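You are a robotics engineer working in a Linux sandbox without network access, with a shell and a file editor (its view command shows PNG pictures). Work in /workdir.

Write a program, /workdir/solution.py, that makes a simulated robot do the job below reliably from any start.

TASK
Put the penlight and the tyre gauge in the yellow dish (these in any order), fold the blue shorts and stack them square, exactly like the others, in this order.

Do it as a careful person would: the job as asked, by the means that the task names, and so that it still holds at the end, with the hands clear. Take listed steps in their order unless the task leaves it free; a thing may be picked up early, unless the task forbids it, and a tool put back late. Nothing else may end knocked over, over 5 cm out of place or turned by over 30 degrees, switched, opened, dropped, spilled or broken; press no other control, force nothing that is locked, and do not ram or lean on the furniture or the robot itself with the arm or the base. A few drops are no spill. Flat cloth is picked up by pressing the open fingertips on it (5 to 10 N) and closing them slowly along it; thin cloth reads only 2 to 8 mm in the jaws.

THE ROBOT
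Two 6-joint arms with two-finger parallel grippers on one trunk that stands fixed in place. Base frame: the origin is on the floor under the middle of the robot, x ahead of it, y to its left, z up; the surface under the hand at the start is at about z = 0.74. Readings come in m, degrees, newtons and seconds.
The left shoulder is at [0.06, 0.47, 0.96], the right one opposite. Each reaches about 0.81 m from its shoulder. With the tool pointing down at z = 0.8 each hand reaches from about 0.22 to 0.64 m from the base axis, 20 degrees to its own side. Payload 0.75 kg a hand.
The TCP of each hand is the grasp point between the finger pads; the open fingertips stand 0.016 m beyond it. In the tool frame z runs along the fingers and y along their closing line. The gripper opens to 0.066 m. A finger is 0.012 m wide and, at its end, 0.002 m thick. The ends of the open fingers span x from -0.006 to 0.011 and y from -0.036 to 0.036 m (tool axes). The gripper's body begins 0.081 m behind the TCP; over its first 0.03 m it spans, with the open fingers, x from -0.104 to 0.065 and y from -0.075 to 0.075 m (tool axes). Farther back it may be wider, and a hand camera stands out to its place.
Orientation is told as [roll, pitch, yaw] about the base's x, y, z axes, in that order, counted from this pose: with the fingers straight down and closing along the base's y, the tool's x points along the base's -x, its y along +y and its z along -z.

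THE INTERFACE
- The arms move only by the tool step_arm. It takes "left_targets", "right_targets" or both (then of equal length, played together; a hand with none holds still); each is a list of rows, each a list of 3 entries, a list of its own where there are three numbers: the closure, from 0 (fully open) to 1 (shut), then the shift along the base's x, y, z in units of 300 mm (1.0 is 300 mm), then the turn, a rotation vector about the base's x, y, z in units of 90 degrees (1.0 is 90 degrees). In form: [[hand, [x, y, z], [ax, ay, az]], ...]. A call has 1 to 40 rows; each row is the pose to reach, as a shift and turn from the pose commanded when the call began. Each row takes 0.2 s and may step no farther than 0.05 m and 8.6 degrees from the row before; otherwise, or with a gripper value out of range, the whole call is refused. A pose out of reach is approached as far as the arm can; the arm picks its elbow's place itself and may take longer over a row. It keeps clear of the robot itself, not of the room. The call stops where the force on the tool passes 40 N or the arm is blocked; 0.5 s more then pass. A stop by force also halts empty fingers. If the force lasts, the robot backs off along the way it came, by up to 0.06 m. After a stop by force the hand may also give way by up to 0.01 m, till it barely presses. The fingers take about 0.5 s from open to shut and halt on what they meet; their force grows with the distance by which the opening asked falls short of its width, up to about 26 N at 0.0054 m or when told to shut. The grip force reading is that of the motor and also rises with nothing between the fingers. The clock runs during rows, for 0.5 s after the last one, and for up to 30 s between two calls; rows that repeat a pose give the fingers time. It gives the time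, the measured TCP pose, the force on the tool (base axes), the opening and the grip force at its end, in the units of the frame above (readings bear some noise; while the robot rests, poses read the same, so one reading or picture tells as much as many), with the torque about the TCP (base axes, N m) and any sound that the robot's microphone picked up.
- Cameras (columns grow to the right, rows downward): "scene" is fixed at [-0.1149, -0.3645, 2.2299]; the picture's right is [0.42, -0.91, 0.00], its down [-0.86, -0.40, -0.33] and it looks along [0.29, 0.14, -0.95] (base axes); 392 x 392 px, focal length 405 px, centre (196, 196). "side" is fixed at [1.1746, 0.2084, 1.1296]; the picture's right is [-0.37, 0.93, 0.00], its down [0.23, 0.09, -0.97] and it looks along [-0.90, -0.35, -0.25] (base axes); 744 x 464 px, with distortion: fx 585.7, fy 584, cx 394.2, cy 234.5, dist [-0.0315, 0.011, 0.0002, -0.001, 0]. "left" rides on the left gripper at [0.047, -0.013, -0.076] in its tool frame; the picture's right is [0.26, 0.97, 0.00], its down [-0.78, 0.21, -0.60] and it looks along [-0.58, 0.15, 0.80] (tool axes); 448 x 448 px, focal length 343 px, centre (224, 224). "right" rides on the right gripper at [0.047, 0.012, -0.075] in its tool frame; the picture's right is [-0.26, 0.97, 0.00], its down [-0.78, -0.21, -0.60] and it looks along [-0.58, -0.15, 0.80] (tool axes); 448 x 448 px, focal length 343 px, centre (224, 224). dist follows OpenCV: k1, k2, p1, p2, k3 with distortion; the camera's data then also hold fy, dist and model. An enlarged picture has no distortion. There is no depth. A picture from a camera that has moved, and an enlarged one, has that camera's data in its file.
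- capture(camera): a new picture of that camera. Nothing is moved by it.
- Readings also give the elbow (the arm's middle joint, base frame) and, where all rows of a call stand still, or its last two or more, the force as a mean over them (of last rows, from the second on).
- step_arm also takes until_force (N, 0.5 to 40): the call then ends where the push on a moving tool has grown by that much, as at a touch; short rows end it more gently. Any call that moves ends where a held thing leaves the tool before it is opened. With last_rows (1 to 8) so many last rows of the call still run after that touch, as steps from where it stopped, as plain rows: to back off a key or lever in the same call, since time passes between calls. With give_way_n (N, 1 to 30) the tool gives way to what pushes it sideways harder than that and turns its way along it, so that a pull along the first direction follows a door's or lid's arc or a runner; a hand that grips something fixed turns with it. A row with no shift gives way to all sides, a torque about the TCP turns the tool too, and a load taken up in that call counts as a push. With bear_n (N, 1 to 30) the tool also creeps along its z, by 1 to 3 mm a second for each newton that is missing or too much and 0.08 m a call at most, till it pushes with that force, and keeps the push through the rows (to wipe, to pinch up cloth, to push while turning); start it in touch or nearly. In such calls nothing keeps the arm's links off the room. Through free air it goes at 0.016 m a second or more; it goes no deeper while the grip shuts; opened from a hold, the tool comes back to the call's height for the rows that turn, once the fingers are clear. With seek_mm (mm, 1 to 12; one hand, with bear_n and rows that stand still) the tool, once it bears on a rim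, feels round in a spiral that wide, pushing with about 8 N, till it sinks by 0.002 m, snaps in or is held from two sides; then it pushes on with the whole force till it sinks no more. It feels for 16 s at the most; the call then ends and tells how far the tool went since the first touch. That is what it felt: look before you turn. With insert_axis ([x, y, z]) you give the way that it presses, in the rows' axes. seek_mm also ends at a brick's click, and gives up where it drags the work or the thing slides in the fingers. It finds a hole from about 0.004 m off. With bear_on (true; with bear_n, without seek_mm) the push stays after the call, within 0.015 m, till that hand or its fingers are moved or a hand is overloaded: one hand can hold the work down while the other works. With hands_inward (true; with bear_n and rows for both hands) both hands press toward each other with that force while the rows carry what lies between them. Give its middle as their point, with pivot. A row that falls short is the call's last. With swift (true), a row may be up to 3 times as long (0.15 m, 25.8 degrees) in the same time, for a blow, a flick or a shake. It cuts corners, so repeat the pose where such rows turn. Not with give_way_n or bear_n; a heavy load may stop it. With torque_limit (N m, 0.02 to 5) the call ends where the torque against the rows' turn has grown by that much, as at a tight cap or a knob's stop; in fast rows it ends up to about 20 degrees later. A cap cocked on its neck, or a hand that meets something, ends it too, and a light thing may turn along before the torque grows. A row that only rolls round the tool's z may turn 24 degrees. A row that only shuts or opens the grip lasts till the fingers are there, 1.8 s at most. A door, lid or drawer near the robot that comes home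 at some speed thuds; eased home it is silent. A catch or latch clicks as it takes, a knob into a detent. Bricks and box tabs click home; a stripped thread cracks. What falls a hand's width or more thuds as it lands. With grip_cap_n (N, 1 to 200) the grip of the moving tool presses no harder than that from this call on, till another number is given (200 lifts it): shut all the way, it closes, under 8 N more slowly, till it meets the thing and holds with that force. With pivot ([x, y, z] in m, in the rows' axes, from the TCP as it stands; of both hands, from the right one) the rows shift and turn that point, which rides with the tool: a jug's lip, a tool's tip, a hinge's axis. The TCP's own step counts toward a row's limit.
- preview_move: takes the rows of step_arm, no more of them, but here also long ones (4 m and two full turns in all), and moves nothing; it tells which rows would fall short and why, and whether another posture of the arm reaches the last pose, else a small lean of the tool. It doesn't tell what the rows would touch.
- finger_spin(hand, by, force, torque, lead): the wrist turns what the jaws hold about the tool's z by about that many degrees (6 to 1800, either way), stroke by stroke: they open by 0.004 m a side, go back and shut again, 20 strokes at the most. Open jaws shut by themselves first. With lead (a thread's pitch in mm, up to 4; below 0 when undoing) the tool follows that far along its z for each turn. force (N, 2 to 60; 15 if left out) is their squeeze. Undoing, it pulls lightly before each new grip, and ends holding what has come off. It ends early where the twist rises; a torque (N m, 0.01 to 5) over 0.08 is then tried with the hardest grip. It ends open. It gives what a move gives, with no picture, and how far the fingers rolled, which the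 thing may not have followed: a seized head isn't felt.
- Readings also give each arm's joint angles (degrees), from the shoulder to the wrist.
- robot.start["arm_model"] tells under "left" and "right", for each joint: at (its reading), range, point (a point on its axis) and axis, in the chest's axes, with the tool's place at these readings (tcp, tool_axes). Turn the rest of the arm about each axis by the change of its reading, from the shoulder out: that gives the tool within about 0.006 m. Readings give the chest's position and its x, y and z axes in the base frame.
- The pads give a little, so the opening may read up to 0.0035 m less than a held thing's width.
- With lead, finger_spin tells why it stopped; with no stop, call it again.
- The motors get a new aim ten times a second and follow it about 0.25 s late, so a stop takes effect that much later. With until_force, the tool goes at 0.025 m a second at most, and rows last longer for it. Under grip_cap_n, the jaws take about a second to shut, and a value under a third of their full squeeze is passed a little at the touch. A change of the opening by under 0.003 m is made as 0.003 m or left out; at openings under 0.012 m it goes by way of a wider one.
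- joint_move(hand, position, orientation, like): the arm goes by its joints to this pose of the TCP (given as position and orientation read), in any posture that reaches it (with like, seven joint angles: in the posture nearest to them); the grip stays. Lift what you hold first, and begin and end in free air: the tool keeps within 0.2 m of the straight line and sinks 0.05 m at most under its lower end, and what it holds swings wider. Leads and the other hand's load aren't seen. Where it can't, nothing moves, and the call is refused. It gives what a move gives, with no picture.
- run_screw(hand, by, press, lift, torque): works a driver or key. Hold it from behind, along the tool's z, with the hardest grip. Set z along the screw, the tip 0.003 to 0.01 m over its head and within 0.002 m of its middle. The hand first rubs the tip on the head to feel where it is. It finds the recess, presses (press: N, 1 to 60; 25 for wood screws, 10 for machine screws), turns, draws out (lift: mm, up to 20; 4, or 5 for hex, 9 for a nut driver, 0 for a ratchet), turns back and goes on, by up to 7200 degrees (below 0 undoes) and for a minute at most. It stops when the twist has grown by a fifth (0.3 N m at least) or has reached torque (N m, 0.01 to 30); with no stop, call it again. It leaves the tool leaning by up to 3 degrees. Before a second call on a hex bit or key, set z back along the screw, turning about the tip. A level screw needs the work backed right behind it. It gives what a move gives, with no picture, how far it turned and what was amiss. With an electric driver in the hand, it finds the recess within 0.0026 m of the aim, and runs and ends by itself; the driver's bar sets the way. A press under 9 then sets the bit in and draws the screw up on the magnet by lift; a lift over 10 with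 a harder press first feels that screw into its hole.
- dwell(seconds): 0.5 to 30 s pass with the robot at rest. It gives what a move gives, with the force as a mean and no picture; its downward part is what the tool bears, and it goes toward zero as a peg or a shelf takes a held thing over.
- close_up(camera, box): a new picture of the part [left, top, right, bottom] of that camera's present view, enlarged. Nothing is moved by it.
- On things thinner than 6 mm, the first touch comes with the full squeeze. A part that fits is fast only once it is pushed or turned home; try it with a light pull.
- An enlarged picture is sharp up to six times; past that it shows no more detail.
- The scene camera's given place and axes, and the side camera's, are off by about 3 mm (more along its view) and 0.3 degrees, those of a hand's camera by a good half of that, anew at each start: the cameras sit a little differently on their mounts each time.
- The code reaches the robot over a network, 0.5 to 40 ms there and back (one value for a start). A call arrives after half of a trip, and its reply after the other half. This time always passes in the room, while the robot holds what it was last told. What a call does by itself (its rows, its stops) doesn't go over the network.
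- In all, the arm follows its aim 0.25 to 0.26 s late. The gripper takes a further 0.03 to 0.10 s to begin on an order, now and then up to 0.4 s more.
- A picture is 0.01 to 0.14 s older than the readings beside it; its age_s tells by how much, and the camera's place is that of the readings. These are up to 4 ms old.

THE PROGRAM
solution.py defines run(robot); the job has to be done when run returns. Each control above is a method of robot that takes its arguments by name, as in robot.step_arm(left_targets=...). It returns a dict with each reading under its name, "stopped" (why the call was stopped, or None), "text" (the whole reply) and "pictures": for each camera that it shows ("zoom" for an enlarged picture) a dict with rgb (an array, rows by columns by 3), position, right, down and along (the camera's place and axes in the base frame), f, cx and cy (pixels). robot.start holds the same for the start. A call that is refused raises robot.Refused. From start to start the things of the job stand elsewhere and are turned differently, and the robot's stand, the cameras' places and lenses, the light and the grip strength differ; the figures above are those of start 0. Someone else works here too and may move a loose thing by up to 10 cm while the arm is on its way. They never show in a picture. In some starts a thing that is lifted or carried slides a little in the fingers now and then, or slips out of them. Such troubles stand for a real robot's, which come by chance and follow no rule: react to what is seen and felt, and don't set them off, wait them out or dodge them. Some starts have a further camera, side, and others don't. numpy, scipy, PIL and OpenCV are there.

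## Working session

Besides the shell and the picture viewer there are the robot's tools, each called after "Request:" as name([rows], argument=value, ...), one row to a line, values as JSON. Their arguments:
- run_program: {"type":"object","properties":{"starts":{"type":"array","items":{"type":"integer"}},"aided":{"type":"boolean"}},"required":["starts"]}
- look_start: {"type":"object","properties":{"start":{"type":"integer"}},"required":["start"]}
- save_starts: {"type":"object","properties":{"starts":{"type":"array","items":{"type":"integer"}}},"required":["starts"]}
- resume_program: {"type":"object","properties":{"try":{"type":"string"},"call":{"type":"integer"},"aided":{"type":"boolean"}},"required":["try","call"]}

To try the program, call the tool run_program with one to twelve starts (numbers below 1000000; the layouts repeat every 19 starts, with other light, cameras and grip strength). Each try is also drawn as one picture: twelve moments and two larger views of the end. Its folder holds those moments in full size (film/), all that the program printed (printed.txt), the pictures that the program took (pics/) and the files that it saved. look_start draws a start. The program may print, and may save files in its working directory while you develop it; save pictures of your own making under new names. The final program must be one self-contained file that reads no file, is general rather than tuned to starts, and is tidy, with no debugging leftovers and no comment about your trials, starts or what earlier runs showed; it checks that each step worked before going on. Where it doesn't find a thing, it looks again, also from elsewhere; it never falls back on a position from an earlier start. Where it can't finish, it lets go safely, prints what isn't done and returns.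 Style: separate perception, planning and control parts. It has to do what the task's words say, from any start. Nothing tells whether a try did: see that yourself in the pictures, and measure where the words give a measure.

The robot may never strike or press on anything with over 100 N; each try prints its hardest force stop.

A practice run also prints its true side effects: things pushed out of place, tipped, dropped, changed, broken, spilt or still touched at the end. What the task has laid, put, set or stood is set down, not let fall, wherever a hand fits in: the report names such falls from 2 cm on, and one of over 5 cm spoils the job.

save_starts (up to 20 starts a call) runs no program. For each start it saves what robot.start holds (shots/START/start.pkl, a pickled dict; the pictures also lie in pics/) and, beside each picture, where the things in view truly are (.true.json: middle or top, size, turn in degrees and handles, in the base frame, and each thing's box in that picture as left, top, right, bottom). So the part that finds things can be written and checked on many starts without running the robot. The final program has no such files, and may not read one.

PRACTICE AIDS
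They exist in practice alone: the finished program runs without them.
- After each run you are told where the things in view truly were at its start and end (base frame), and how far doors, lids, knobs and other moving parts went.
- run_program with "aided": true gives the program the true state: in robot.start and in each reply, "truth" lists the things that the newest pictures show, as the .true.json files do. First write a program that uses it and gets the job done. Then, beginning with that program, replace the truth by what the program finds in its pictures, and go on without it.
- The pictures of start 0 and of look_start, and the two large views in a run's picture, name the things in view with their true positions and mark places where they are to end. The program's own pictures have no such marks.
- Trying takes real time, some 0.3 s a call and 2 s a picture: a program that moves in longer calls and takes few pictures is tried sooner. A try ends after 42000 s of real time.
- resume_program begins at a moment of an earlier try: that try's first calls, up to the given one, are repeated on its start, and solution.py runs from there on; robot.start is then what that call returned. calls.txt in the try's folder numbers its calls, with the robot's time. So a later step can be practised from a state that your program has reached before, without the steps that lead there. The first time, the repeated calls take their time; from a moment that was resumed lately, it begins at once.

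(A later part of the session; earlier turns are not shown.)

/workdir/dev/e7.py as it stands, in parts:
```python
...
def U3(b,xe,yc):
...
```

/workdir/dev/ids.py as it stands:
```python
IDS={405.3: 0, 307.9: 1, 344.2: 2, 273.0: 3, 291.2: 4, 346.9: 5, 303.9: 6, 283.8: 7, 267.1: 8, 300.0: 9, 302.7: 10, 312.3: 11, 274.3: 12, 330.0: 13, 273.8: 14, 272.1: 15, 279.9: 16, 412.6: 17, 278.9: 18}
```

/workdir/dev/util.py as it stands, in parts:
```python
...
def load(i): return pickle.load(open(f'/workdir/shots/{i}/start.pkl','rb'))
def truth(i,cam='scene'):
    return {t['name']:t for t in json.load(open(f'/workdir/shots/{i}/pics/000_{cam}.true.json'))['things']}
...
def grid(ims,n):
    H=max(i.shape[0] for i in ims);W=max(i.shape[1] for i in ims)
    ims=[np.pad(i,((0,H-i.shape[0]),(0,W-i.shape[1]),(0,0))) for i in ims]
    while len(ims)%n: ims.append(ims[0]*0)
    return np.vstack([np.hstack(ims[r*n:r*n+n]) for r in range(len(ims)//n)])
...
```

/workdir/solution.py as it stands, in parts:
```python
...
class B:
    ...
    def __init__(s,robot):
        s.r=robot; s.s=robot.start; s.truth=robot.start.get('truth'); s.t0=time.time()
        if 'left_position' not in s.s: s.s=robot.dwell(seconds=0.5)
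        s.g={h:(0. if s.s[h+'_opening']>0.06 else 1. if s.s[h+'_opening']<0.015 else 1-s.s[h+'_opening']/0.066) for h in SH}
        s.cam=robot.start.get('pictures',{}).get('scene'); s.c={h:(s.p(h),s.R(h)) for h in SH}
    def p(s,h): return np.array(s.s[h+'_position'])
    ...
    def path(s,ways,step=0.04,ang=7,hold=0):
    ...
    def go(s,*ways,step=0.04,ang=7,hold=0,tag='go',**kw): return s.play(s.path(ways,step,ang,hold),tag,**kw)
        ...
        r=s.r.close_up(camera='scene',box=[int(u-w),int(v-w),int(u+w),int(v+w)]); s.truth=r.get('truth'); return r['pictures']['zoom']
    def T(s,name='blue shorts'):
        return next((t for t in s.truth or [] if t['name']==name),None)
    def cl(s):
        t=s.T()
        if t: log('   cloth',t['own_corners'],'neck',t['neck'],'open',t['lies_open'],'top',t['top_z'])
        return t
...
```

View /workdir/view/a.png

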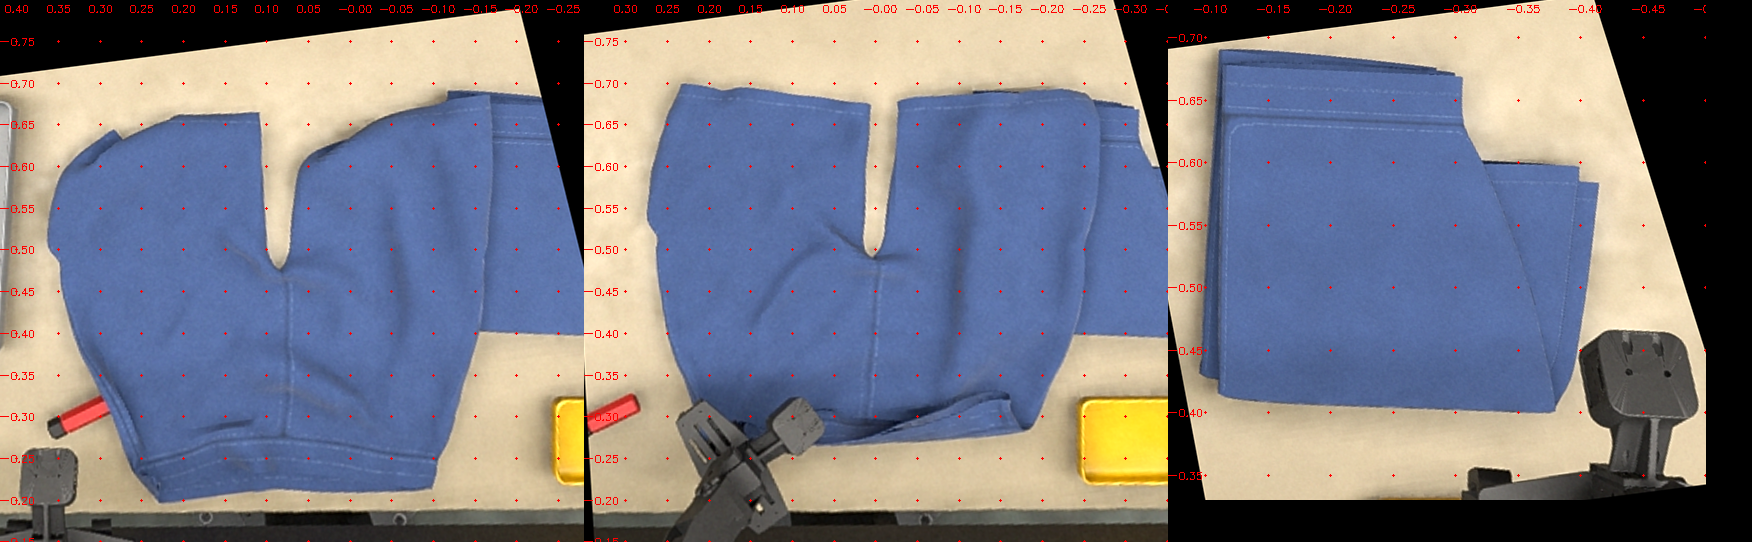

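```bash
mkdir -p /workdir/src; cd /workdir/src; cat > a_geometry.py <<'E'
"""Puts the penlight and the tyre gauge in the dish, then folds the shorts onto their pile."""
from collections import namedtuple

import cv2
import numpy as np
from scipy.spatial.transform import Rotation

# ----------------------------------------------------------------------------
# Geometry
# ----------------------------------------------------------------------------

TABLE = 0.74
HANDS = ("left", "right")
SIDE = {"left": 1.0, "right": -1.0}
SHOULDER = {"left": np.array([0.06, 0.47, 0.96]), "right": np.array([0.06, -0.47, 0.96])}
UPPER_ARM, FOREARM, WRIST = 0.306, 0.300, 0.200
FINGERTIP = 0.016
FULL_OPENING = 0.066
DOWN = np.diag([-1.0, 1.0, -1.0])
UP = np.array([0.0, 0.0, 1.0])


class Setback(Exception):
    """A step could not be done as planned."""


def unit(vector):
    vector = np.asarray(vector, float)
    return vector / max(np.linalg.norm(vector), 1e-9)


def heading(vector):
    return float(np.degrees(np.arctan2(vector[1], vector[0])))


def direction(angle):
    return np.array([np.cos(np.radians(angle)), np.sin(np.radians(angle))])


def left_of(vector):
    return np.array([-vector[1], vector[0]])


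def wrapped(angle, period=360.0):
    return (angle + period / 2) % period - period / 2


def distance(a, b):
    return float(np.linalg.norm(np.asarray(a)[:2] - np.asarray(b)[:2]))


def at(point, z):
    return np.array([point[0], point[1], z], float)


def bearing(hand, point):
    """Direction in which the arm points when it reaches for this point."""
    return heading(np.asarray(point)[:2] - SHOULDER[hand][:2])


def tool_axes(yaw, tilt=0.0, towards=0.0):
    """Tool turned by yaw, whose fingers then lean by tilt towards a heading. Takes arrays."""
    yaw, tilt, towards = np.radians(np.broadcast_arrays(yaw, tilt, towards))
    zero = np.zeros_like(yaw, float)
    lean = Rotation.from_rotvec(np.stack([tilt * np.sin(towards), -tilt * np.cos(towards), zero], -1))
    turn = Rotation.from_rotvec(np.stack([zero, zero, yaw], -1))
    return (lean * turn).as_matrix() @ DOWN


def angle_between(axes, other):
    trace = np.sum(axes * other, axis=(-1, -2))
    return np.degrees(np.arccos(np.clip((trace - 1) / 2, -1, 1)))


# ----------------------------------------------------------------------------
# Planning: poses that the arms can take
# ----------------------------------------------------------------------------

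Posture = namedtuple("Posture", "slack elbow wrist")

# Balls (x, y, z, radius in the tool frame) that enclose a gripper.
GRIPPER_BALLS = np.array([
    [0, 0, -0.01, 0.030], [0, 0, -0.05, 0.040], [0, 0.05, -0.095, 0.035], [0, -0.05, -0.095, 0.035],
    [0.04, 0, -0.095, 0.030], [-0.08, 0, -0.11, 0.040], [0, 0, -0.14, 0.050], [0, 0, -0.20, 0.050]])


def posture(hand, position, axes):
    """The arm's elbow and wrist at a tool pose, and how many degrees are left to its nearest limit."""
    wrist = np.asarray(position) - WRIST * axes[..., 2]
    offset = wrist - SHOULDER[hand]
    out, up = np.hypot(offset[..., 0], offset[..., 1]), offset[..., 2]
    stretch = np.hypot(out, up)
    cosine = (UPPER_ARM ** 2 + stretch ** 2 - FOREARM ** 2) / (2 * UPPER_ARM * stretch)
    upper = np.arctan2(out, up) - np.arccos(np.clip(cosine, -1, 1))
    fore = np.arctan2(out - UPPER_ARM * np.sin(upper), up - UPPER_ARM * np.cos(upper))
    radial = offset * [1, 1, 0] / out[..., None]
    across = np.cross(UP, radial)
    along = radial * np.sin(fore)[..., None] + UP * np.cos(fore)[..., None]
    local = np.stack([np.cross(across, along), across, along], -2) @ axes
    bend = np.degrees(np.arccos(np.clip(local[..., 2, 2], -1, 1)))
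    twist = np.degrees(np.arctan2(local[..., 1, 2], local[..., 0, 2]))
    roll = np.degrees(np.arctan2(local[..., 2, 1], -local[..., 2, 0]))
    shoulder = np.degrees(upper) - 11.3
    slack = np.min([(0.603 - stretch) / 0.002, 70 - shoulder, 175 - np.degrees(fore) + shoulder,
                    126 - bend, bend - 12, 110 - np.abs(twist), 168 - np.abs(roll)], axis=0)
    elbow = SHOULDER[hand] + UPPER_ARM * (radial * np.sin(upper)[..., None] + UP * np.cos(upper)[..., None])
    return Posture(slack, elbow, wrist)


def arm_balls(hand, position, axes):
    _, elbow, wrist = posture(hand, position, axes)
    centres = [position + axes @ ball[:3] for ball in GRIPPER_BALLS]
    centres += [wrist + share * (elbow - wrist) for share in (0.2, 0.4, 0.6, 0.8)]
    return np.stack(centres, -2), np.append(GRIPPER_BALLS[:, 3], [0.045] * 4)


def clearance(left_position, left_axes, right_position, right_axes):
    """Free space between the arms, for each left orientation (rows) and each right one (columns)."""
    left, radii = arm_balls("left", left_position, left_axes)
    right, _ = arm_balls("right", right_position, right_axes)
    gaps = np.linalg.norm(left[:, None, :, None] - right[None, :, None, :], axis=-1)
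    return (gaps - radii[:, None] - radii).min(axis=(2, 3))


LEANS = np.array([(0, 0)] + [(tilt, towards) for tilt in range(5, 100, 5) for towards in range(0, 360, 15)], float)


def carry_options(hand, position, yaw, lean=(0.0, 0.0), before=None):
    """Orientations that reach a position in free air, with their costs."""
    turns = np.repeat([0.0, -15, 15, -35, 35], len(LEANS))
    leans = np.tile(LEANS, (5, 1))
    axes = tool_axes(yaw + turns, leans[:, 0], leans[:, 1])
    wanted = tool_axes(yaw, *lean)
    cost = angle_between(axes, wanted) + 0.5 * np.abs(turns)
    if before is not None:
        cost += 0.25 * angle_between(axes, before)
    slack = posture(hand, position, axes).slack
    cost += 2.0 * np.clip(7 - slack, 0, None)
    usable = (slack > 1) & (lowest_body_height(position, axes) > TABLE + 0.012)
    return axes[usable], cost[usable]


def lowest_body_height(position, axes):
    corners = np.array([[x, y, -0.081] for x, y in ((-0.104, 0.03), (-0.104, -0.03), (0.065, 0), (0, 0.075), (0, -0.075))])
    return np.asarray(position)[..., 2] + (axes[..., 2, :] @ corners.T).min(axis=-1)


def pinch_options(hand, point, line, freedom, before=None):
    """Orientations with level fingertips on a point, closing within freedom of a line, with their costs."""
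    turns, flips, tilts = (grid.ravel() for grid in np.meshgrid(
        np.arange(-freedom, freedom + 1, 5.0), (0.0, 180.0), np.arange(-48, 49, 4.0)))
    yaws = line - 90 + turns + flips
    axes = tool_axes(yaws, tilts, yaws)
    tcp = np.asarray(point) - FINGERTIP * axes[..., 2]
    slack = np.min([posture(hand, tcp + rise * UP, axes).slack for rise in (-0.02, 0.07)], axis=0)
    cost = np.abs(turns) + 0.5 * np.abs(tilts) + 0.05 * np.abs(wrapped(yaws - bearing(hand, point)))
    cost += 1.5 * np.clip(8 - slack, 0, None)
    if before is not None:
        cost += 0.05 * angle_between(axes, before)
    usable = (slack > 1) & (lowest_body_height(tcp, axes) > point[2] + 0.012)
    return axes[usable], cost[usable]


def choose_orientations(positions, options, gap=0.02):
    """The cheapest orientation for each hand, such that the arms keep apart."""
    for hand, (axes, _) in options.items():
        if not len(axes):
            raise Setback(f"the {hand} hand does not reach {np.round(positions[hand], 2)}")
    if len(options) == 1:
        return {hand: axes[np.argmin(cost)] for hand, (axes, cost) in options.items()}
    for stride in (1, 4, 16):
        best = {hand: np.argsort(cost)[:60 * stride:stride] for hand, (_, cost) in options.items()}
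        left, right = (options[hand][0][best[hand]] for hand in HANDS)
        free = clearance(positions["left"], left, positions["right"], right)
        cost = options["left"][1][best["left"]][:, None] + options["right"][1][best["right"]]
        cost = cost + 400 * np.clip(2 * gap - free, 0, None) + np.where(free > gap, 0, np.inf)
        if np.isfinite(cost.min()):
            row, column = np.unravel_index(np.argmin(cost), cost.shape)
            return {"left": left[row], "right": right[column]}
    raise Setback("the hands would meet")

E
cat > c_control.py <<'E'

# ----------------------------------------------------------------------------
# Control
# ----------------------------------------------------------------------------

Goal = namedtuple("Goal", "position axes closure", defaults=(None, None, None))
ROW_STEP, ROW_TURN = 0.048, 8.0
SHUT = 1.0


def closure_for(opening):
    return float(np.clip(1 - opening / FULL_OPENING, 0, 1))


class Arms:
    """Moves the arms through absolute poses and keeps track of what they were told."""

    def __init__(self, robot):
        self.robot = robot
        self.readings = robot.start if "left_position" in robot.start else robot.dwell(seconds=0.5)
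        self.aim = {hand: Goal(self.position(hand), self.axes(hand), closure_for(self.opening(hand))) for hand in HANDS}

    def position(self, hand):
        return np.array(self.readings[hand + "_position"])

    def axes(self, hand):
        return Rotation.from_euler("xyz", self.readings[hand + "_orientation"], degrees=True).as_matrix() @ DOWN

    def force(self, hand):
        return np.array(self.readings[hand + "_contact_force"])

    def opening(self, hand):
        return self.readings[hand + "_opening"]

    def grip_force(self, hand):
        return self.readings[hand + "_grip_force"]

    def error(self, hand):
        return self.position(hand) - self.aim[hand].position

    def move(self, *waypoints, step=ROW_STEP, hold=0, **options):
        """Goes through waypoints, each a Goal per hand. Tells whether the last was reached."""
        hands = [hand for hand in HANDS if any(hand in waypoint for waypoint in waypoints)]
        rows = [{hand: self.aim[hand] for hand in hands}]
        for waypoint in waypoints:
            rows += self._rows_between(rows[-1], waypoint, step)
        rows = rows[1:] + rows[-1:] * hold
        return all(self._play(rows[first:first + 40], options) for first in range(0, len(rows), 40))

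    @staticmethod
    def _rows_between(start, waypoint, step):
        end = {hand: Goal(*(old if new is None else new for old, new in zip(goal, waypoint.get(hand, Goal()))))
               for hand, goal in start.items()}
        shift = {hand: np.asarray(end[hand].position) - start[hand].position for hand in start}
        turn = {hand: Rotation.from_matrix(end[hand].axes @ start[hand].axes.T).as_rotvec() for hand in start}
        count = max(int(np.ceil(max(np.linalg.norm(shift[hand]) / step,
                                    np.degrees(np.linalg.norm(turn[hand])) / ROW_TURN, 1))) for hand in start)
        return [{hand: Goal(goal.position + share * shift[hand],
                            Rotation.from_rotvec(share * turn[hand]).as_matrix() @ goal.axes,
                            goal.closure + share * (end[hand].closure - goal.closure))
                 for hand, goal in start.items()} for share in np.arange(1, count + 1) / count]

    def _play(self, rows, options):
        targets = {}
        for hand in rows[0]:
            origin = self.aim[hand]
            targets[hand + "_targets"] = [
                [float(np.clip(row[hand].closure, 0, 1)), ((row[hand].position - origin.position) / 0.3).tolist(),
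                 (Rotation.from_matrix(row[hand].axes @ origin.axes.T).as_rotvec() / (np.pi / 2)).tolist()]
                for row in rows]
        self.readings = self.robot.step_arm(**targets, **options)
        reached = not self.readings["stopped"] and "out of reach" not in self.readings["text"]
        for hand, goal in rows[-1].items():
            self.aim[hand] = goal if reached else Goal(self.position(hand), self.axes(hand), goal.closure)
        return reached

    def carry(self, *places, **options):
        """Goes through places, each a (position, yaw[, lean]) per hand, leaning the tool as the reach demands."""
        waypoints, before = [], {hand: self.aim[hand].axes for hand in HANDS}
        for place in places:
            positions = {hand: np.array(wish[0], float) for hand, wish in place.items()}
            axes = choose_orientations(positions, {
                hand: carry_options(hand, positions[hand], *wish[1:], before=before[hand]) for hand, wish in place.items()})
            before.update(axes)
            waypoints.append({hand: Goal(positions[hand], axes[hand]) for hand in place})
        return self.move(*waypoints, **options)

    def shift(self, offsets, closure=None, **options):
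        return self.move({hand: Goal(self.aim[hand].position + offset, None, closure)
                          for hand, offset in offsets.items()}, **options)

    def set_closure(self, hands, *closures, **options):
        return self.move(*({hand: Goal(closure=closure) for hand in hands} for closure in closures), **options)
E
cd ../dev; cat > kin_test.py <<'E'
import re,glob
exec(open('/workdir/src/a_geometry.py').read())
import time
from util import load
for i in (0,3):
    s=load(i)
    for h in HANDS:
        R=Rotation.from_euler('xyz',s[h+'_orientation'],degrees=True).as_matrix()@DOWN
        print(posture(h,np.array(s[h+'_position']),R), s[h+'_elbow'])
t=time.time(); a,c=carry_options('left',np.array([0.36,-0.09,1.37]),-45); print(len(a),c.min(),time.time()-t)
for name,(pl,pr,line) in dict(U2a=([0.22,0.1,.744],[0.44,0.1,.744],90),U2b=([0.37,-0.03,.744],[0.59,-0.03,.744],90),U2c=([0.27,-0.1,.744],[0.49,-0.1,.744],90),U3=([0.3,-0.04,.744],[0.51,-0.04,.744],90)).items():
    P={'left':np.array(pl),'right':np.array(pr)}; t=time.time()
    try:
        A=choose_orientations(P,{h:pinch_options(h,P[h],line,45) for h in P})
        print(name,{h:(round(heading(-A[h][:,0]),0),np.round(A[h][:,2],2)) for h in A},clearance(P['left'],A['left'][None],P['right'],A['right'][None]),time.time()-t)
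    except Setback as e: print(name,e)
# the pose pair at which the arms were said to meet
print(clearance(np.array([0.366,-0.011,0.837]),tool_axes(0.)[None],np.array([0.549,-0.044,0.831]),tool_axes(-8.,16,-8)[None]))
E
python3 kin_test.py; grep -n "" ../runs/010_start9/calls.txt | sed -n '60,66p' | cut -c1-300
```

```text
Posture(slack=np.float64(38.24250027296284), elbow=array([0.14859238, 0.39127019, 1.24211524]), wrist=array([0.37254219, 0.19225165, 1.22668477])) [0.1491, 0.3909, 1.2419]
Posture(slack=np.float64(34.24550454481198), elbow=array([ 0.1493862 , -0.35537991,  1.22927373]), wrist=array([ 0.33384219, -0.11885165,  1.23478477])) [0.1502, -0.3552, 1.2291]
Posture(slack=np.float64(37.628273182967874), elbow=array([0.09774575, 0.44800074, 1.26286514]), wrist=array([0.35674345, 0.29704976, 1.25128964])) [0.098, 0.4479, 1.2628]
Posture(slack=np.float64(34.73828969304127), elbow=array([ 0.1701377 , -0.31907212,  1.20233543]), wrist=array([ 0.34649252, -0.07740321,  1.18008416])) [0.1699, -0.3191, 1.202]
20 95.0 0.010596990585327148
U2a {'left': (180.0, array([ 0.07, -0.  , -1.  ])), 'right': (30.0, array([ 0.51,  0.29, -0.81]))} [[0.04162713]] 0.05824780464172363
U2b {'left': (180.0, array([ 0.28, -0.  , -0.96])), 'right': (15.0, array([ 0.57,  0.15, -0.81]))} [[0.03546241]] 0.043067216873168945
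U2c {'left': (-0.0, array([ 0.28,  0.  , -0.96])), 'right': (-0.0, array([ 0.,  0., -1.]))} [[0.06738939]] 0.06820487976074219
U3 {'left': (180.0, array([ 0.14, -0.  , -0.99])), 'right': (-0.0, array([ 0.28,  0.  , -0.96]))} [[0.04342048]] 0.056577444076538086
[[-0.01715947]]
60:60 91.4 s step_arm
61:61 91.5 s close_up
```

```bash
cd /workdir/src; python3 - <<'E'
s=open('a_geometry.py').read()
s=s.replace('"slack elbow wrist"','"slack roll elbow wrist"').replace("Posture(slack, elbow, wrist)","Posture(slack, roll, elbow, wrist)").replace("_, elbow, wrist = posture","_, _, elbow, wrist = posture")
s=s.replace("def pinch_options(hand, point, line, freedom, before=None):","def pinch_options(hand, point, line, freedom, later_turn=0.0):")
s=s.replace("""    if before is not None:
        cost += 0.05 * angle_between(axes, before)
    usable = (slack > 1) & (lowest_body_height(tcp, axes) > point[2] + 0.012)
""","""    usable = (slack > 1) & (lowest_body_height(tcp, axes) > point[2] + 0.012)
    usable &= np.abs(posture(hand, tcp, axes).roll - later_turn) < 165
""")
s=s.replace("def angle_between(","""def yaw_of(axes):
    \"\"\"The tool's turn about the vertical, apart from its lean.\"\"\"
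    _, _, z, w = Rotation.from_matrix(axes @ DOWN).as_quat()
    return wrapped(2 * np.degrees(np.arctan2(z, w)))


def angle_between(""")
open('a_geometry.py','w').write(s)
E
cat > b_perception.py <<'E'

# ----------------------------------------------------------------------------
# Perception
# ----------------------------------------------------------------------------

def project(picture, points):
    """Pixels (column, row) of points in the base frame, and their depths."""
    offset = np.asarray(points, float) - picture["position"]
    depth = offset @ picture["along"]
    scale = picture["f"] / np.maximum(depth, 1e-3)
    return np.stack([picture["cx"] + scale * (offset @ picture["right"]),
                     picture["cy"] + scale * (offset @ picture["down"])], -1), depth


class TopView:
    """A picture laid out on a level plane; columns run along x and rows along y."""

    def __init__(self, picture, centre, half, z=TABLE, cell=0.002):
        self.cell, self.z = cell, z
        self.origin = np.asarray(centre, float)[:2] - half
        steps = np.arange(int(2 * half / cell) + 1) * cell
        xs, ys = np.meshgrid(self.origin[0] + steps, self.origin[1] + steps)
        self.points = np.stack([xs, ys], -1)
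        pixels, depth = project(picture, np.stack([xs, ys, np.full_like(xs, z)], -1))
        pixels = (pixels - 0.5).astype(np.float32)
        rows, columns = picture["rgb"].shape[:2]
        self.seen = (depth > 0.02) & (pixels >= 0).all(-1) & (pixels <= (columns - 1, rows - 1)).all(-1)
        self.rgb = cv2.remap(picture["rgb"].astype(np.float32), pixels, None, cv2.INTER_LINEAR) * self.seen[..., None]

    def world(self, pixels):
        return self.origin + np.asarray(pixels, float) * self.cell

    def pixels(self, points):
        return (np.asarray(points, float)[..., :2] - self.origin) / self.cell

    def sample(self, image, points):
        columns, rows = np.moveaxis(np.clip(np.rint(self.pixels(points)).astype(int), 0, len(image) - 1), -1, 0)
        return image[rows, columns]

    def blue(self):
        red, _, blue = np.moveaxis(cv2.GaussianBlur(self.rgb, (0, 0), 0.8), -1, 0)
        return (blue - red > 0.16 * (blue + 10)) & self.seen


class Cameras:
    def __init__(self, robot):
        self.robot = robot
        self.scene = robot.start.get("pictures", {}).get("scene") or self.picture("scene")

    def picture(self, camera):
        return self.robot.capture(camera=camera)["pictures"][camera]

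    def enlarged(self, point, half):
        """An enlarged scene picture of the surroundings of a point."""
        centre, depth = project(self.scene, point)
        size = np.array(self.scene["rgb"].shape[1::-1])
        reach = min(half * self.scene["f"] / depth, size.min() // 2)
        centre = np.clip(centre, reach, size - reach)
        box = [int(value) for value in (*(centre - reach), *(centre + reach))]
        return self.robot.close_up(camera="scene", box=box)["pictures"]["zoom"]

    def top_view(self, centre, half, z=TABLE, cell=0.002):
        return TopView(self.enlarged(at(centre, z), half), centre, half, z, cell)
E
cat >> c_control.py <<'E'


Pinch = namedtuple("Pinch", "point line opening freedom", defaults=(0.045, 40))


class ClothHands:
    """Pinches cloth up from a surface, holds it and lets it go."""

    PRESS = 11.0
    HOVER = 0.04

    def __init__(self, arms):
        self.arms = arms
        self.yaw_offset = {}

    def hover(self, pinches, later_turn=0.0):
        """Brings the open fingers over the points and gives the tool positions at which they touch."""
        arms = self.arms
        axes = choose_orientations({hand: pinch.point + FINGERTIP * UP for hand, pinch in pinches.items()}, {
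            hand: pinch_options(hand, pinch.point, pinch.line, pinch.freedom, later_turn) for hand, pinch in pinches.items()})
        touch = {hand: pinch.point - FINGERTIP * axes[hand][:, 2] for hand, pinch in pinches.items()}
        self.travel({hand: Goal(touch[hand] + self.HOVER * UP, axes[hand], closure_for(pinch.opening))
                     for hand, pinch in pinches.items()})
        for hand, pinch in pinches.items():
            self.yaw_offset[hand] = wrapped(yaw_of(axes[hand]) - pinch.line)
        return touch

    def travel(self, goals, height=TABLE + 0.16):
        """Takes empty hands to poses near the table by way of free air."""
        arms, waypoints = self.arms, [{}, {}, {}, {}]
        for hand, goal in goals.items():
            start = arms.aim[hand]
            far = distance(start.position, goal.position) > 0.06
            rise = max(start.position[2], height if far else goal.position[2])
            end = at(goal.position, goal.position[2] + (0.05 if far else 0))
            first, last = yaw_of(start.axes), yaw_of(goal.axes)
            first_roll, last_roll = (posture(hand, pose.position, pose.axes).roll for pose in (start, goal))
            turn = wrapped(last - first)
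            turn += 360 * np.round((bearing(hand, end) - bearing(hand, start.position) - (last_roll - first_roll) - turn) / 360)
            for waypoint, share in zip(waypoints, (1 / 3, 2 / 3)):
                position = start.position + share * (end - start.position)
                position[2] = max(position[2], rise - share * max(0, rise - height))
                lean = (1 - share) * start.axes[:, 2] + share * goal.axes[:, 2]
                wish = (first + share * turn, (np.degrees(np.arctan2(np.linalg.norm(lean[:2]), -lean[2])), heading(lean)))
                axes = choose_orientations({hand: position}, {hand: carry_options(hand, position, *wish)})[hand]
                waypoint[hand] = Goal(position, axes, goal.closure)
            waypoints[2][hand] = Goal(end, goal.axes, goal.closure)
            waypoints[3][hand] = goal
        near = all(distance(arms.aim[hand].position, goal.position) <= 0.06
                   and angle_between(arms.aim[hand].axes, goal.axes) < 60 for hand, goal in goals.items())
        return arms.move(*waypoints[3 if near else 0:])

    def press(self, touch):
        """Presses the fingertips on the cloth."""
        arms = self.arms
        stiffness = {hand: np.interp(distance(point, SHOULDER[hand]), [0.35, 0.5, 0.7], [1800, 1200, 550])
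                     for hand, point in touch.items()}
        aim = {hand: point - arms.error(hand) * [0.7, 0.7, 0] - self.PRESS / stiffness[hand] * UP
               for hand, point in touch.items()}
        arms.move({hand: Goal(aim[hand] + 0.018 * UP) for hand in aim}, {hand: Goal(aim[hand]) for hand in aim}, step=0.02)
        for _ in range(3):
            missing = {hand: self.PRESS + 1 - arms.force(hand)[2] for hand in aim}
            if max(missing.values()) < 4:
                break
            arms.shift({hand: -np.clip(missing[hand] / stiffness[hand], 0, 0.015) * UP for hand in aim})

    def gather(self, touch):
        """Shuts the pressed fingers and tells which hands hold cloth."""
        arms = self.arms
        if not arms.set_closure(touch, SHUT):
            arms.set_closure(touch, SHUT)
        arms.move({hand: Goal(point + 0.025 * UP) for hand, point in touch.items()}, step=0.02)
        self.tighten(touch)
        return {hand for hand in touch if self.holds(hand)}

    def pinch(self, pinches, later_turn=0.0):
        touch = self.hover(pinches, later_turn)
        self.press(touch)
        return len(self.gather(touch)) == len(pinches)

    def holds(self, hand):
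        return 0.001 < self.arms.opening(hand) < 0.025

    def tighten(self, hands):
        weak = [hand for hand in hands if self.holds(hand) and self.arms.grip_force(hand) < 15]
        if weak:
            self.arms.set_closure(weak, 0.9, SHUT)

    def span(self):
        return float(np.linalg.norm(self.arms.position("left") - self.arms.position("right")))

    def stretch(self, longest, pull=7.5):
        """Moves the hands apart until the cloth is taut, and gives the span."""
        arms = self.arms
        while self.span() < longest:
            apart = unit(arms.position("left") - arms.position("right"))
            if (arms.force("right") - arms.force("left")) @ apart / 2 > pull:
                break
            if not arms.shift({hand: 0.012 * SIDE[hand] * apart for hand in HANDS}):
                break
        return self.span()

    def release(self, hands, opening=0.045):
        arms = self.arms
        arms.set_closure(hands, closure_for(opening))
        arms.move({hand: Goal(arms.aim[hand].position - 0.06 * arms.aim[hand].axes[:, 2] + 0.02 * UP) for hand in hands})

    def park(self, hands=HANDS):
        self.travel({hand: Goal(np.array([0.24, 0.45 * SIDE[hand], 1.0]), tool_axes(0.0)) for hand in hands})
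E
cd ../dev; cat > dbg.py <<'E'

import time,pickle
np.set_printoptions(precision=3,suppress=True,linewidth=200)
LOG=open('log.txt','w',buffering=1); T0=time.time()
def log(*a): print(*a,file=LOG)
class Spy:
    "robot wrapper that keeps the truth"
    def __init__(s,r): s._r=r; s.start=r.start; s.Refused=r.Refused; s.truth={}; s.keep(r.start); s.n=0
    def keep(s,r):
        for t in sorted(r.get('truth') or [],key=lambda t:t.get('centre',[0,0,0])[2]): s.truth[t['name']]=t
    def __getattr__(s,n):
        def f(**k):
            r=getattr(s._r,n)(**k); s.n+=1
            if n in('capture','close_up'):
                s.keep(r); t=next((t for t in r.get('truth') or [] if t['name']=='blue shorts'),None)
                log(f'#{s.n} {n} {k.get("camera")}',*(('cloth',t['own_corners'],'neck',t['neck'],'open',t['lies_open'],'top',t['top_z']) if t else ()))
            return r
        return f
    def cloth(s):
        t=s.truth['blue shorts']; return (*np.array(t['own_corners']),np.array(t['neck']))
_play=Arms._play
def play(s,rows,options):
    import sys
    ok=_play(s,rows,options); f=sys._getframe(1); names=[]
    while f and len(names)<2:
        if f.f_code.co_name not in('<genexpr>','move','shift','carry','set_closure','play'): names.append(f.f_code.co_name)
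        f=f.f_back
    o=f"#{s.robot.n} [{s.readings['clock']:.1f} rt{time.time()-T0:.0f}] {'<'.join(names)}"
    for h in rows[0]: o+=f" | {h[0]} {s.position(h)} e{np.round((s.position(h)-rows[-1][h].position)*1000).astype(int)} F{np.round(s.force(h)).astype(int)} o{s.opening(h)} g{s.grip_force(h):.0f} y{yaw_of(s.axes(h)):.0f} t{np.degrees(np.arccos(-s.axes(h)[2,2])):.0f}"
    log(o)
    for l in s.readings['text'].split('\n'):
        if not l.startswith(('clock','left_','right_','chest','left joints','right joints','stops so far')): log('    >>',l.replace('out of reach, approached as far as the arm can','OOR')[:130])
    return ok
Arms._play=play
def cover(p,P,r=0.04):
    v=TopView(p,P,r,P[2]); return v.blue()[np.linalg.norm(v.points-P[:2],axis=-1)<r].mean()
E
cat > wrap.py <<'E'

def run(robot):
    import traceback
    try: main(Spy(robot))
    except Exception as e:
        log(traceback.format_exc()); print('ERR',repr(e)[:100])
E
cat > e8.py <<'E'
class X:
    def __init__(s,r):
        s.r=r; s.a=Arms(r); s.h=ClothHands(s.a); s.c=Cameras(r)
        d=r.truth['yellow dish inside']['top']; s.xe=d[0]-0.085; s.dish=d
        s.me=IDS[round(s.c.scene['f'],1)]
    def U0(s):
        a,h,r=s.a,s.h,s.r; A,B,C,D,N=r.cloth(); t=r.truth['blue shorts']['centre']; s.ty=t[1]
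        p=at(D[:2]+0.012*unit((t-D)[:2]),0.747)
        h.park(['right']); h.pinch({'left':Pinch(p,90,0.045,10)})
        a.carry({'left':([D[0],D[1]-0.03,1.1],0)}); h.tighten(['left'])
        a.carry({'left':([0.5,0.25,1.39],-25,(60,-25))})
        xs=max(0.34,s.xe+0.05); y0=0.47-np.sqrt(0.63**2-(xs-0.06)**2); y1=0.17 if t[1]>0.2 else 0.1
        def W(p,d,t): return {'left':(p,bearing('left',p)+d,(t,bearing('left',p)))}
        for k,d in enumerate([15,60,-40,-100,15,160]):
            a.carry(W([xs,y0,1.37],d,85),hold=3)
            a.carry(W([xs,y0+0.02,1.27],d,60),W([xs+0.01,y1,1.025],d,0))
            p=s.c.enlarged(np.array([0.45,0.0,0.75]),0.36); A,B,C,D,N=r.cloth(); c=cover(p,C)
            log('TRY',k,d,'C-hand',C-a.position('left'),'cover',round(c,2))
            if c>0.46 or C[2]>0.78 or distance(C,SHOULDER['right'])>0.72 or C[0]<s.xe+0.03: continue
            v=unit((N-C)[:2]); n=left_of(v); n*=np.sign(n@(B-C)[:2])
            if not h.pinch({'right':Pinch(at(C[:2]+0.012*v+0.006*n,0.744),heading(v))}): h.release(['right']); h.park(['right']); continue
            a.carry({'left':([0.45,0.15,1.25],-20),'right':([0.45,-0.15,1.25],20)}); h.tighten(HANDS)
            w=h.stretch(0.4); s.c.picture('scene'); A,B,C,D,N=r.cloth(); log('SPAN',w)
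            if max(A[2],B[2])<0.86 and C[2]>1.17: return w/2
            a.set_closure(['right'],0.3); h.park(['right'])
        raise Setback('no C')
    def sweep(s,w,o,phi,pts,yaw,**k):
        "o: origin, phi: heading of the trailing cloth, pts: (along, height, tilt)"
        u=direction(phi); n=left_of(u)
        return s.a.carry(*[{h:(at(np.array(o)+x*u+SIDE[h]*w*n,TABLE+z),yaw[h]+phi,(t,phi)) for h in HANDS} for x,z,t in pts],**k)
    def U1(s,w,yc,F):
        L=0.455; o=[s.xe+0.03,yc]; a=0.19; b=(L-F)/2
        s.sweep(w,o,0,[(F+0.07,L+0.03,0),(F+0.03,L-0.02,0),(F-a-0.04,L-a+0.03,0),(F-a+b+0.04,L-a-b+0.01,0),(0.05,0.06,15),(-0.005,0.03,20)],{'left':-20,'right':20})
        s.h.release(HANDS); s.h.park()
    def gap(s,yc):
        v=s.c.top_view([s.xe+0.2,yc],0.33,0.745); m=v.blue(); A,B,C,D,N=s.r.cloth()
        u=unit(((A+B)/2-N)[:2]); n=left_of(u); M=(A+B)[:2]/2; out=[]
        for d in np.arange(0.06,-0.14,-0.005):
            ts=np.arange(-0.12,0.12,0.002); row=v.sample(m,M+d*u+ts[:,None]*n); i=np.flatnonzero(row)
            if len(i)>2 and np.diff(i).max()>1:
                k=np.argmax(np.diff(i)); out.append((d,(ts[i[k]]+ts[i[k+1]])/2,ts[i[k+1]]-ts[i[k]]))
        out=np.array(out).reshape(-1,3); log('GAP',[(int(d*1000),int(t*1000),int(g*1000)) for d,t,g in out[::2]])
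        ok=out[out[:,2]<0.07]
        if len(ok)<5: return M-0.02*u,u,0.0
        ok=ok[4:]; k=np.argmax(ok[:,2]<0.047) if (ok[:,2]<0.047).any() else 0
        return M+ok[k,0]*u+ok[k,1]*n,u,ok[k,2],M+ok[0,0]*u+ok[0,1]*n
    def hems(s,yc):
        a,h=s.a,s.h; p,u,g,*q=s.gap(yc)
        if g>0.022:
            t=h.hover({'right':Pinch(at(p,0.744),heading(u)+90,0.066)},-90); s.c.picture('right'); h.press(t)
            a.set_closure(['right'],closure_for(0.066-g+0.008)); a.move({'right':Goal(t['right']+0.05*UP)}); p=q[0]
        t=h.hover({'right':Pinch(at(p,0.744),heading(u)+90,0.06)},-90); s.c.picture('right'); h.press(t); h.gather(t)
    def U2(s,yc,tent):
        a,h=s.a,s.h; s.c.top_view([s.xe+0.2,yc],0.33); A,B,C,D,N=s.r.cloth(); u=unit(((A+B)/2-N)[:2])
        neck={'left':Pinch(at(N[:2]+0.015*u,0.744),heading(u)+90)}
        if tent:
            h.pinch(neck,-90); a.carry({'left':([N[0]-0.03,N[1],0.82],0)},{'left':([0.21,N[1],0.9],0)}); s.hems(yc)
        else:
            s.hems(yc); a.shift({'right':np.array([0.03,-0.03,0.02])}); h.pinch(neck,-90)
        s.c.picture('scene'); yaw={k:h.yaw_offset[k] for k in HANDS}
        mid=np.array([max(0.45,s.xe+0.2),yc])
        for phi,w,z in ((75,0.17,0.2),(40,0.185,0.32),(0,0.19,0.33)): s.sweep(w,mid,phi,[(0,z,0)],yaw) if False else None
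        a.carry(*[{k:(at(mid+SIDE[k]*w*left_of(direction(phi)),TABLE+z),yaw[k]+phi) for k in HANDS} for phi,w,z in ((65,0.17,0.2),(35,0.185,0.32),(0,0.19,0.33))])
        h.tighten(HANDS); w=h.stretch(0.46)/2; s.c.picture('side'); log('SPAN2',2*w)
        s.sweep(w,[s.xe+0.05,yc],0,[(0.33,0.31,0),(0.30,0.26,0),(0.04,0.06,15),(0,0.028,20)],yaw)
        h.release(HANDS); h.park(); s.c.top_view([s.xe+0.19,yc],0.3)
    def U4(s,yc):
        a,h=s.a,s.h; A,B,C,D,N=s.r.cloth(); n=unit(((C+D)/2-N)[:2]); u=-left_of(n)
        p=N[:2]+0.272*u+0.125*n
        h.pinch({'right':Pinch(at(p,0.748),heading(u)+180,0.05,25)},-90); y=h.yaw_offset['right']
        a.carry({'right':(at(p,1.07),y+heading(u)+180)},hold=2); s.c.picture('side'); s.c.top_view(p,0.3)
        pile=s.r.truth.get('folded blue shorts') or {'centre':[s.xe+0.35,s.dish[1]],'yaw':-90}
        phi=pile['yaw']+90; u=direction(phi); o=np.array(pile['centre'][:2])-0.13*u+0.03*left_of(u)
        a.carry(*[{'right':(at(o+x*u,0.772+z),y+phi,(t,phi))} for x,z,t in ((0.1,0.31,0),(0.28,0.30,0),(0.26,0.25,0),(0.04,0.06,15),(0,0.03,20))])
        h.release(['right']); s.h.travel({'right':Goal(np.array([0.25,-0.1,1.0]),tool_axes(40.))}); s.c.top_view(o+0.13*u,0.27)
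def main(r):
    s=X(r); w=s.U0(); tent=s.me in (12,15,7,9,10)
    yc=0.08 if s.dish[1]>-0.35 or s.me==9 else -0.02 if s.ty>0.3 else -0.07
    s.U1(w,yc,0.36 if tent else 0.28); s.U2(yc,tent); s.U4(yc)
E
cat > mk.sh <<'E'
#!/bin/bash
cd /workdir; cat src/a_geometry.py src/b_perception.py src/c_control.py dev/dbg.py dev/ids.py dev/$1 dev/wrap.py > solution.py; python3 -m py_compile solution.py
E
chmod +x mk.sh
cat > fake.py <<'E'
# kinematic stand-in for the robot: checks that solution.py's rows are legal and reachable
import sys,copy,json,os
sys.path.insert(0,'/workdir/dev'); from util import load,truth,pic
os.makedirs('/tmp/fk',exist_ok=True); os.chdir('/tmp/fk')
exec(open('/workdir/solution.py').read())
class Fake:
    class Refused(Exception): pass
    def __init__(s,i):
        s.start=load(i); s.T=list({**truth(i,'side'),**truth(i)}.values()); s.start['truth']=s.T; s.r=dict(s.start); s.t=0
        s.c={h:(np.array(s.r[h+'_position']),Rotation.from_euler('xyz',s.r[h+'_orientation'],degrees=True).as_matrix()@DOWN) for h in HANDS}
    def step_arm(s,**k):
        c0=dict(s.c); n=len(k.get('left_targets') or k['right_targets']); assert n<=40; worst={}
        for i in range(n):
            for h in HANDS:
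                if h+'_targets' not in k: continue
                g,d,w=k[h+'_targets'][i]; p=c0[h][0]+0.3*np.array(d); R=Rotation.from_rotvec(np.array(w)*np.pi/2).as_matrix()@c0[h][1]
                assert np.linalg.norm(p-s.c[h][0])<0.0501 and angle_between(R,s.c[h][1])<8.6
                s.c[h]=(p,R); worst[h]=min(worst.get(h,99),float(posture(h,p,R).slack))
                s.r[h+'_opening']=max(0.003,0.066*(1-g)); s.r[h+'_grip_force']=25.; s.r[h+'_position']=p; s.r[h+'_orientation']=Rotation.from_matrix(R@DOWN).as_euler('xyz',degrees=True); s.r[h+'_contact_force']=[0,-10*SIDE[h],12]
            worst['gap']=min(worst.get('gap',99),1000*float(clearance(s.c['left'][0],s.c['left'][1][None],s.c['right'][0],s.c['right'][1][None])[0,0]))
        s.t+=0.2*n+0.5; bad={a:round(b) for a,b in worst.items() if b<0}
        return {**s.r,'clock':s.t,'stopped':None,'text':f'BAD {bad}' if bad else 'clock'}
    def capture(s,camera): return {'pictures':s.start['pictures'],'truth':s.T}
    def close_up(s,**k): return {'pictures':{'zoom':s.start['pictures']['scene']},'truth':s.T}
    def put(s,A,B,C,D,N):
        t=next(t for t in s.T if t['name']=='blue shorts'); t['own_corners']=[list(x) for x in (A,B,C,D)]; t['neck']=list(N)
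E
./mk.sh e8.py; cat > ft8.py <<'E'
exec(open('/workdir/dev/fake.py').read())
cover=lambda p,C:0.2
for i in (12,2,1,7):
    f=Fake(i); r=Spy(f); s=X(r); log('=====',i); yc={1:0.08,7:-0.07}.get(i,-0.02); xe=s.xe
    cap=f.close_up
    def cu(**k): f.put([.4,0,.74],[.4,-.2,.74],[.47,.07,.75],[.36,.17,1.],[.42,.15,.83]); return cap()
    def cp(camera): f.put([.4,0,.74],[.4,-.2,.74],[.47,.07,1.25],[.36,.17,1.],[.42,.15,.83]); return {'pictures':f.start['pictures'],'truth':f.T}
    f.close_up=cu; f.capture=cp; w=s.U0(); f.close_up=cap; del f.capture
    tent=i in(12,7); F=0.36 if tent else 0.28
    s.U1(0.165,yc,F); G=xe+.03+(0.25 if tent else F)
    f.put([G,yc+.25,.74],[G,yc-.25,.74],[xe+.03,yc-.17,.74],[xe+.03,yc+.17,.74],[xe+.03,yc,.74]); s.U2(yc,tent)
    f.put([xe+.3,yc-.23,.74],[xe+.3,yc-.23,.74],[xe+.24,yc+.22,.74],[xe+.24,yc+.22,.74],[xe+.05,yc+.22,.74]); s.U4(yc)
E
python3 ft8.py; grep -E "BAD|=====" -B1 /tmp/fk/log.txt | cut -c1-170 | head -60
```

```text
===== 12
--
#36 [58.7 rt1] sweep<U2 | l [0.285 0.17  0.768] e[0 0 0] F[  0 -10  12] o0.003 g25 y-90 t20 | r [ 0.285 -0.21   0.768] e[0 0 0] F[ 0 10 12] o0.003 g25 y-90 t25
    >> BAD {'right': -11}
--
#38 [60.3 rt1] release<U2 | l [0.264 0.17  0.844] e[0 0 0] F[  0 -10  12] o0.045 g25 y-90 t20 | r [ 0.26  -0.21   0.842] e[0 0 0] F[ 0 10 12] o0.045 g25 y-90 t25
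    >> BAD {'right': -4}
--
#52 close_up scene cloth [[0.5349999999999999, -0.25, 0.74], [0.5349999999999999, -0.25, 0.74], [0.475, 0.2, 0.74], [0.475, 0.2, 0.74]] neck [0.285, 0.2, 0.74] open 0.18 
===== 2
--
#52 close_up scene cloth [[0.635, -0.25, 0.74], [0.635, -0.25, 0.74], [0.575, 0.2, 0.74], [0.575, 0.2, 0.74]] neck [0.38499999999999995, 0.2, 0.74] open 0.18 top 0.859
===== 1
--
#52 close_up scene cloth [[0.485, -0.15000000000000002, 0.74], [0.485, -0.15000000000000002, 0.74], [0.425, 0.3, 0.74], [0.425, 0.3, 0.74]] neck [0.235, 0.3, 0.74] open 0
===== 7Traceback (most recent call last):
  File "/workdir/dev/ft8.py", line 10, in <module>
    s.U1(0.165,yc,F); G=xe+.03+(0.25 if tent else F)
    ~~~~^^^^^^^^^^^^
  File "<string>", line 521, in U1
  File "<string>", line 518, in sweep
  File "<string>", line 331, in carry
  File "<string>", line 173, in choose_orientations
Setback: the left hand does not reach [0.74 0.1  1.23]
```

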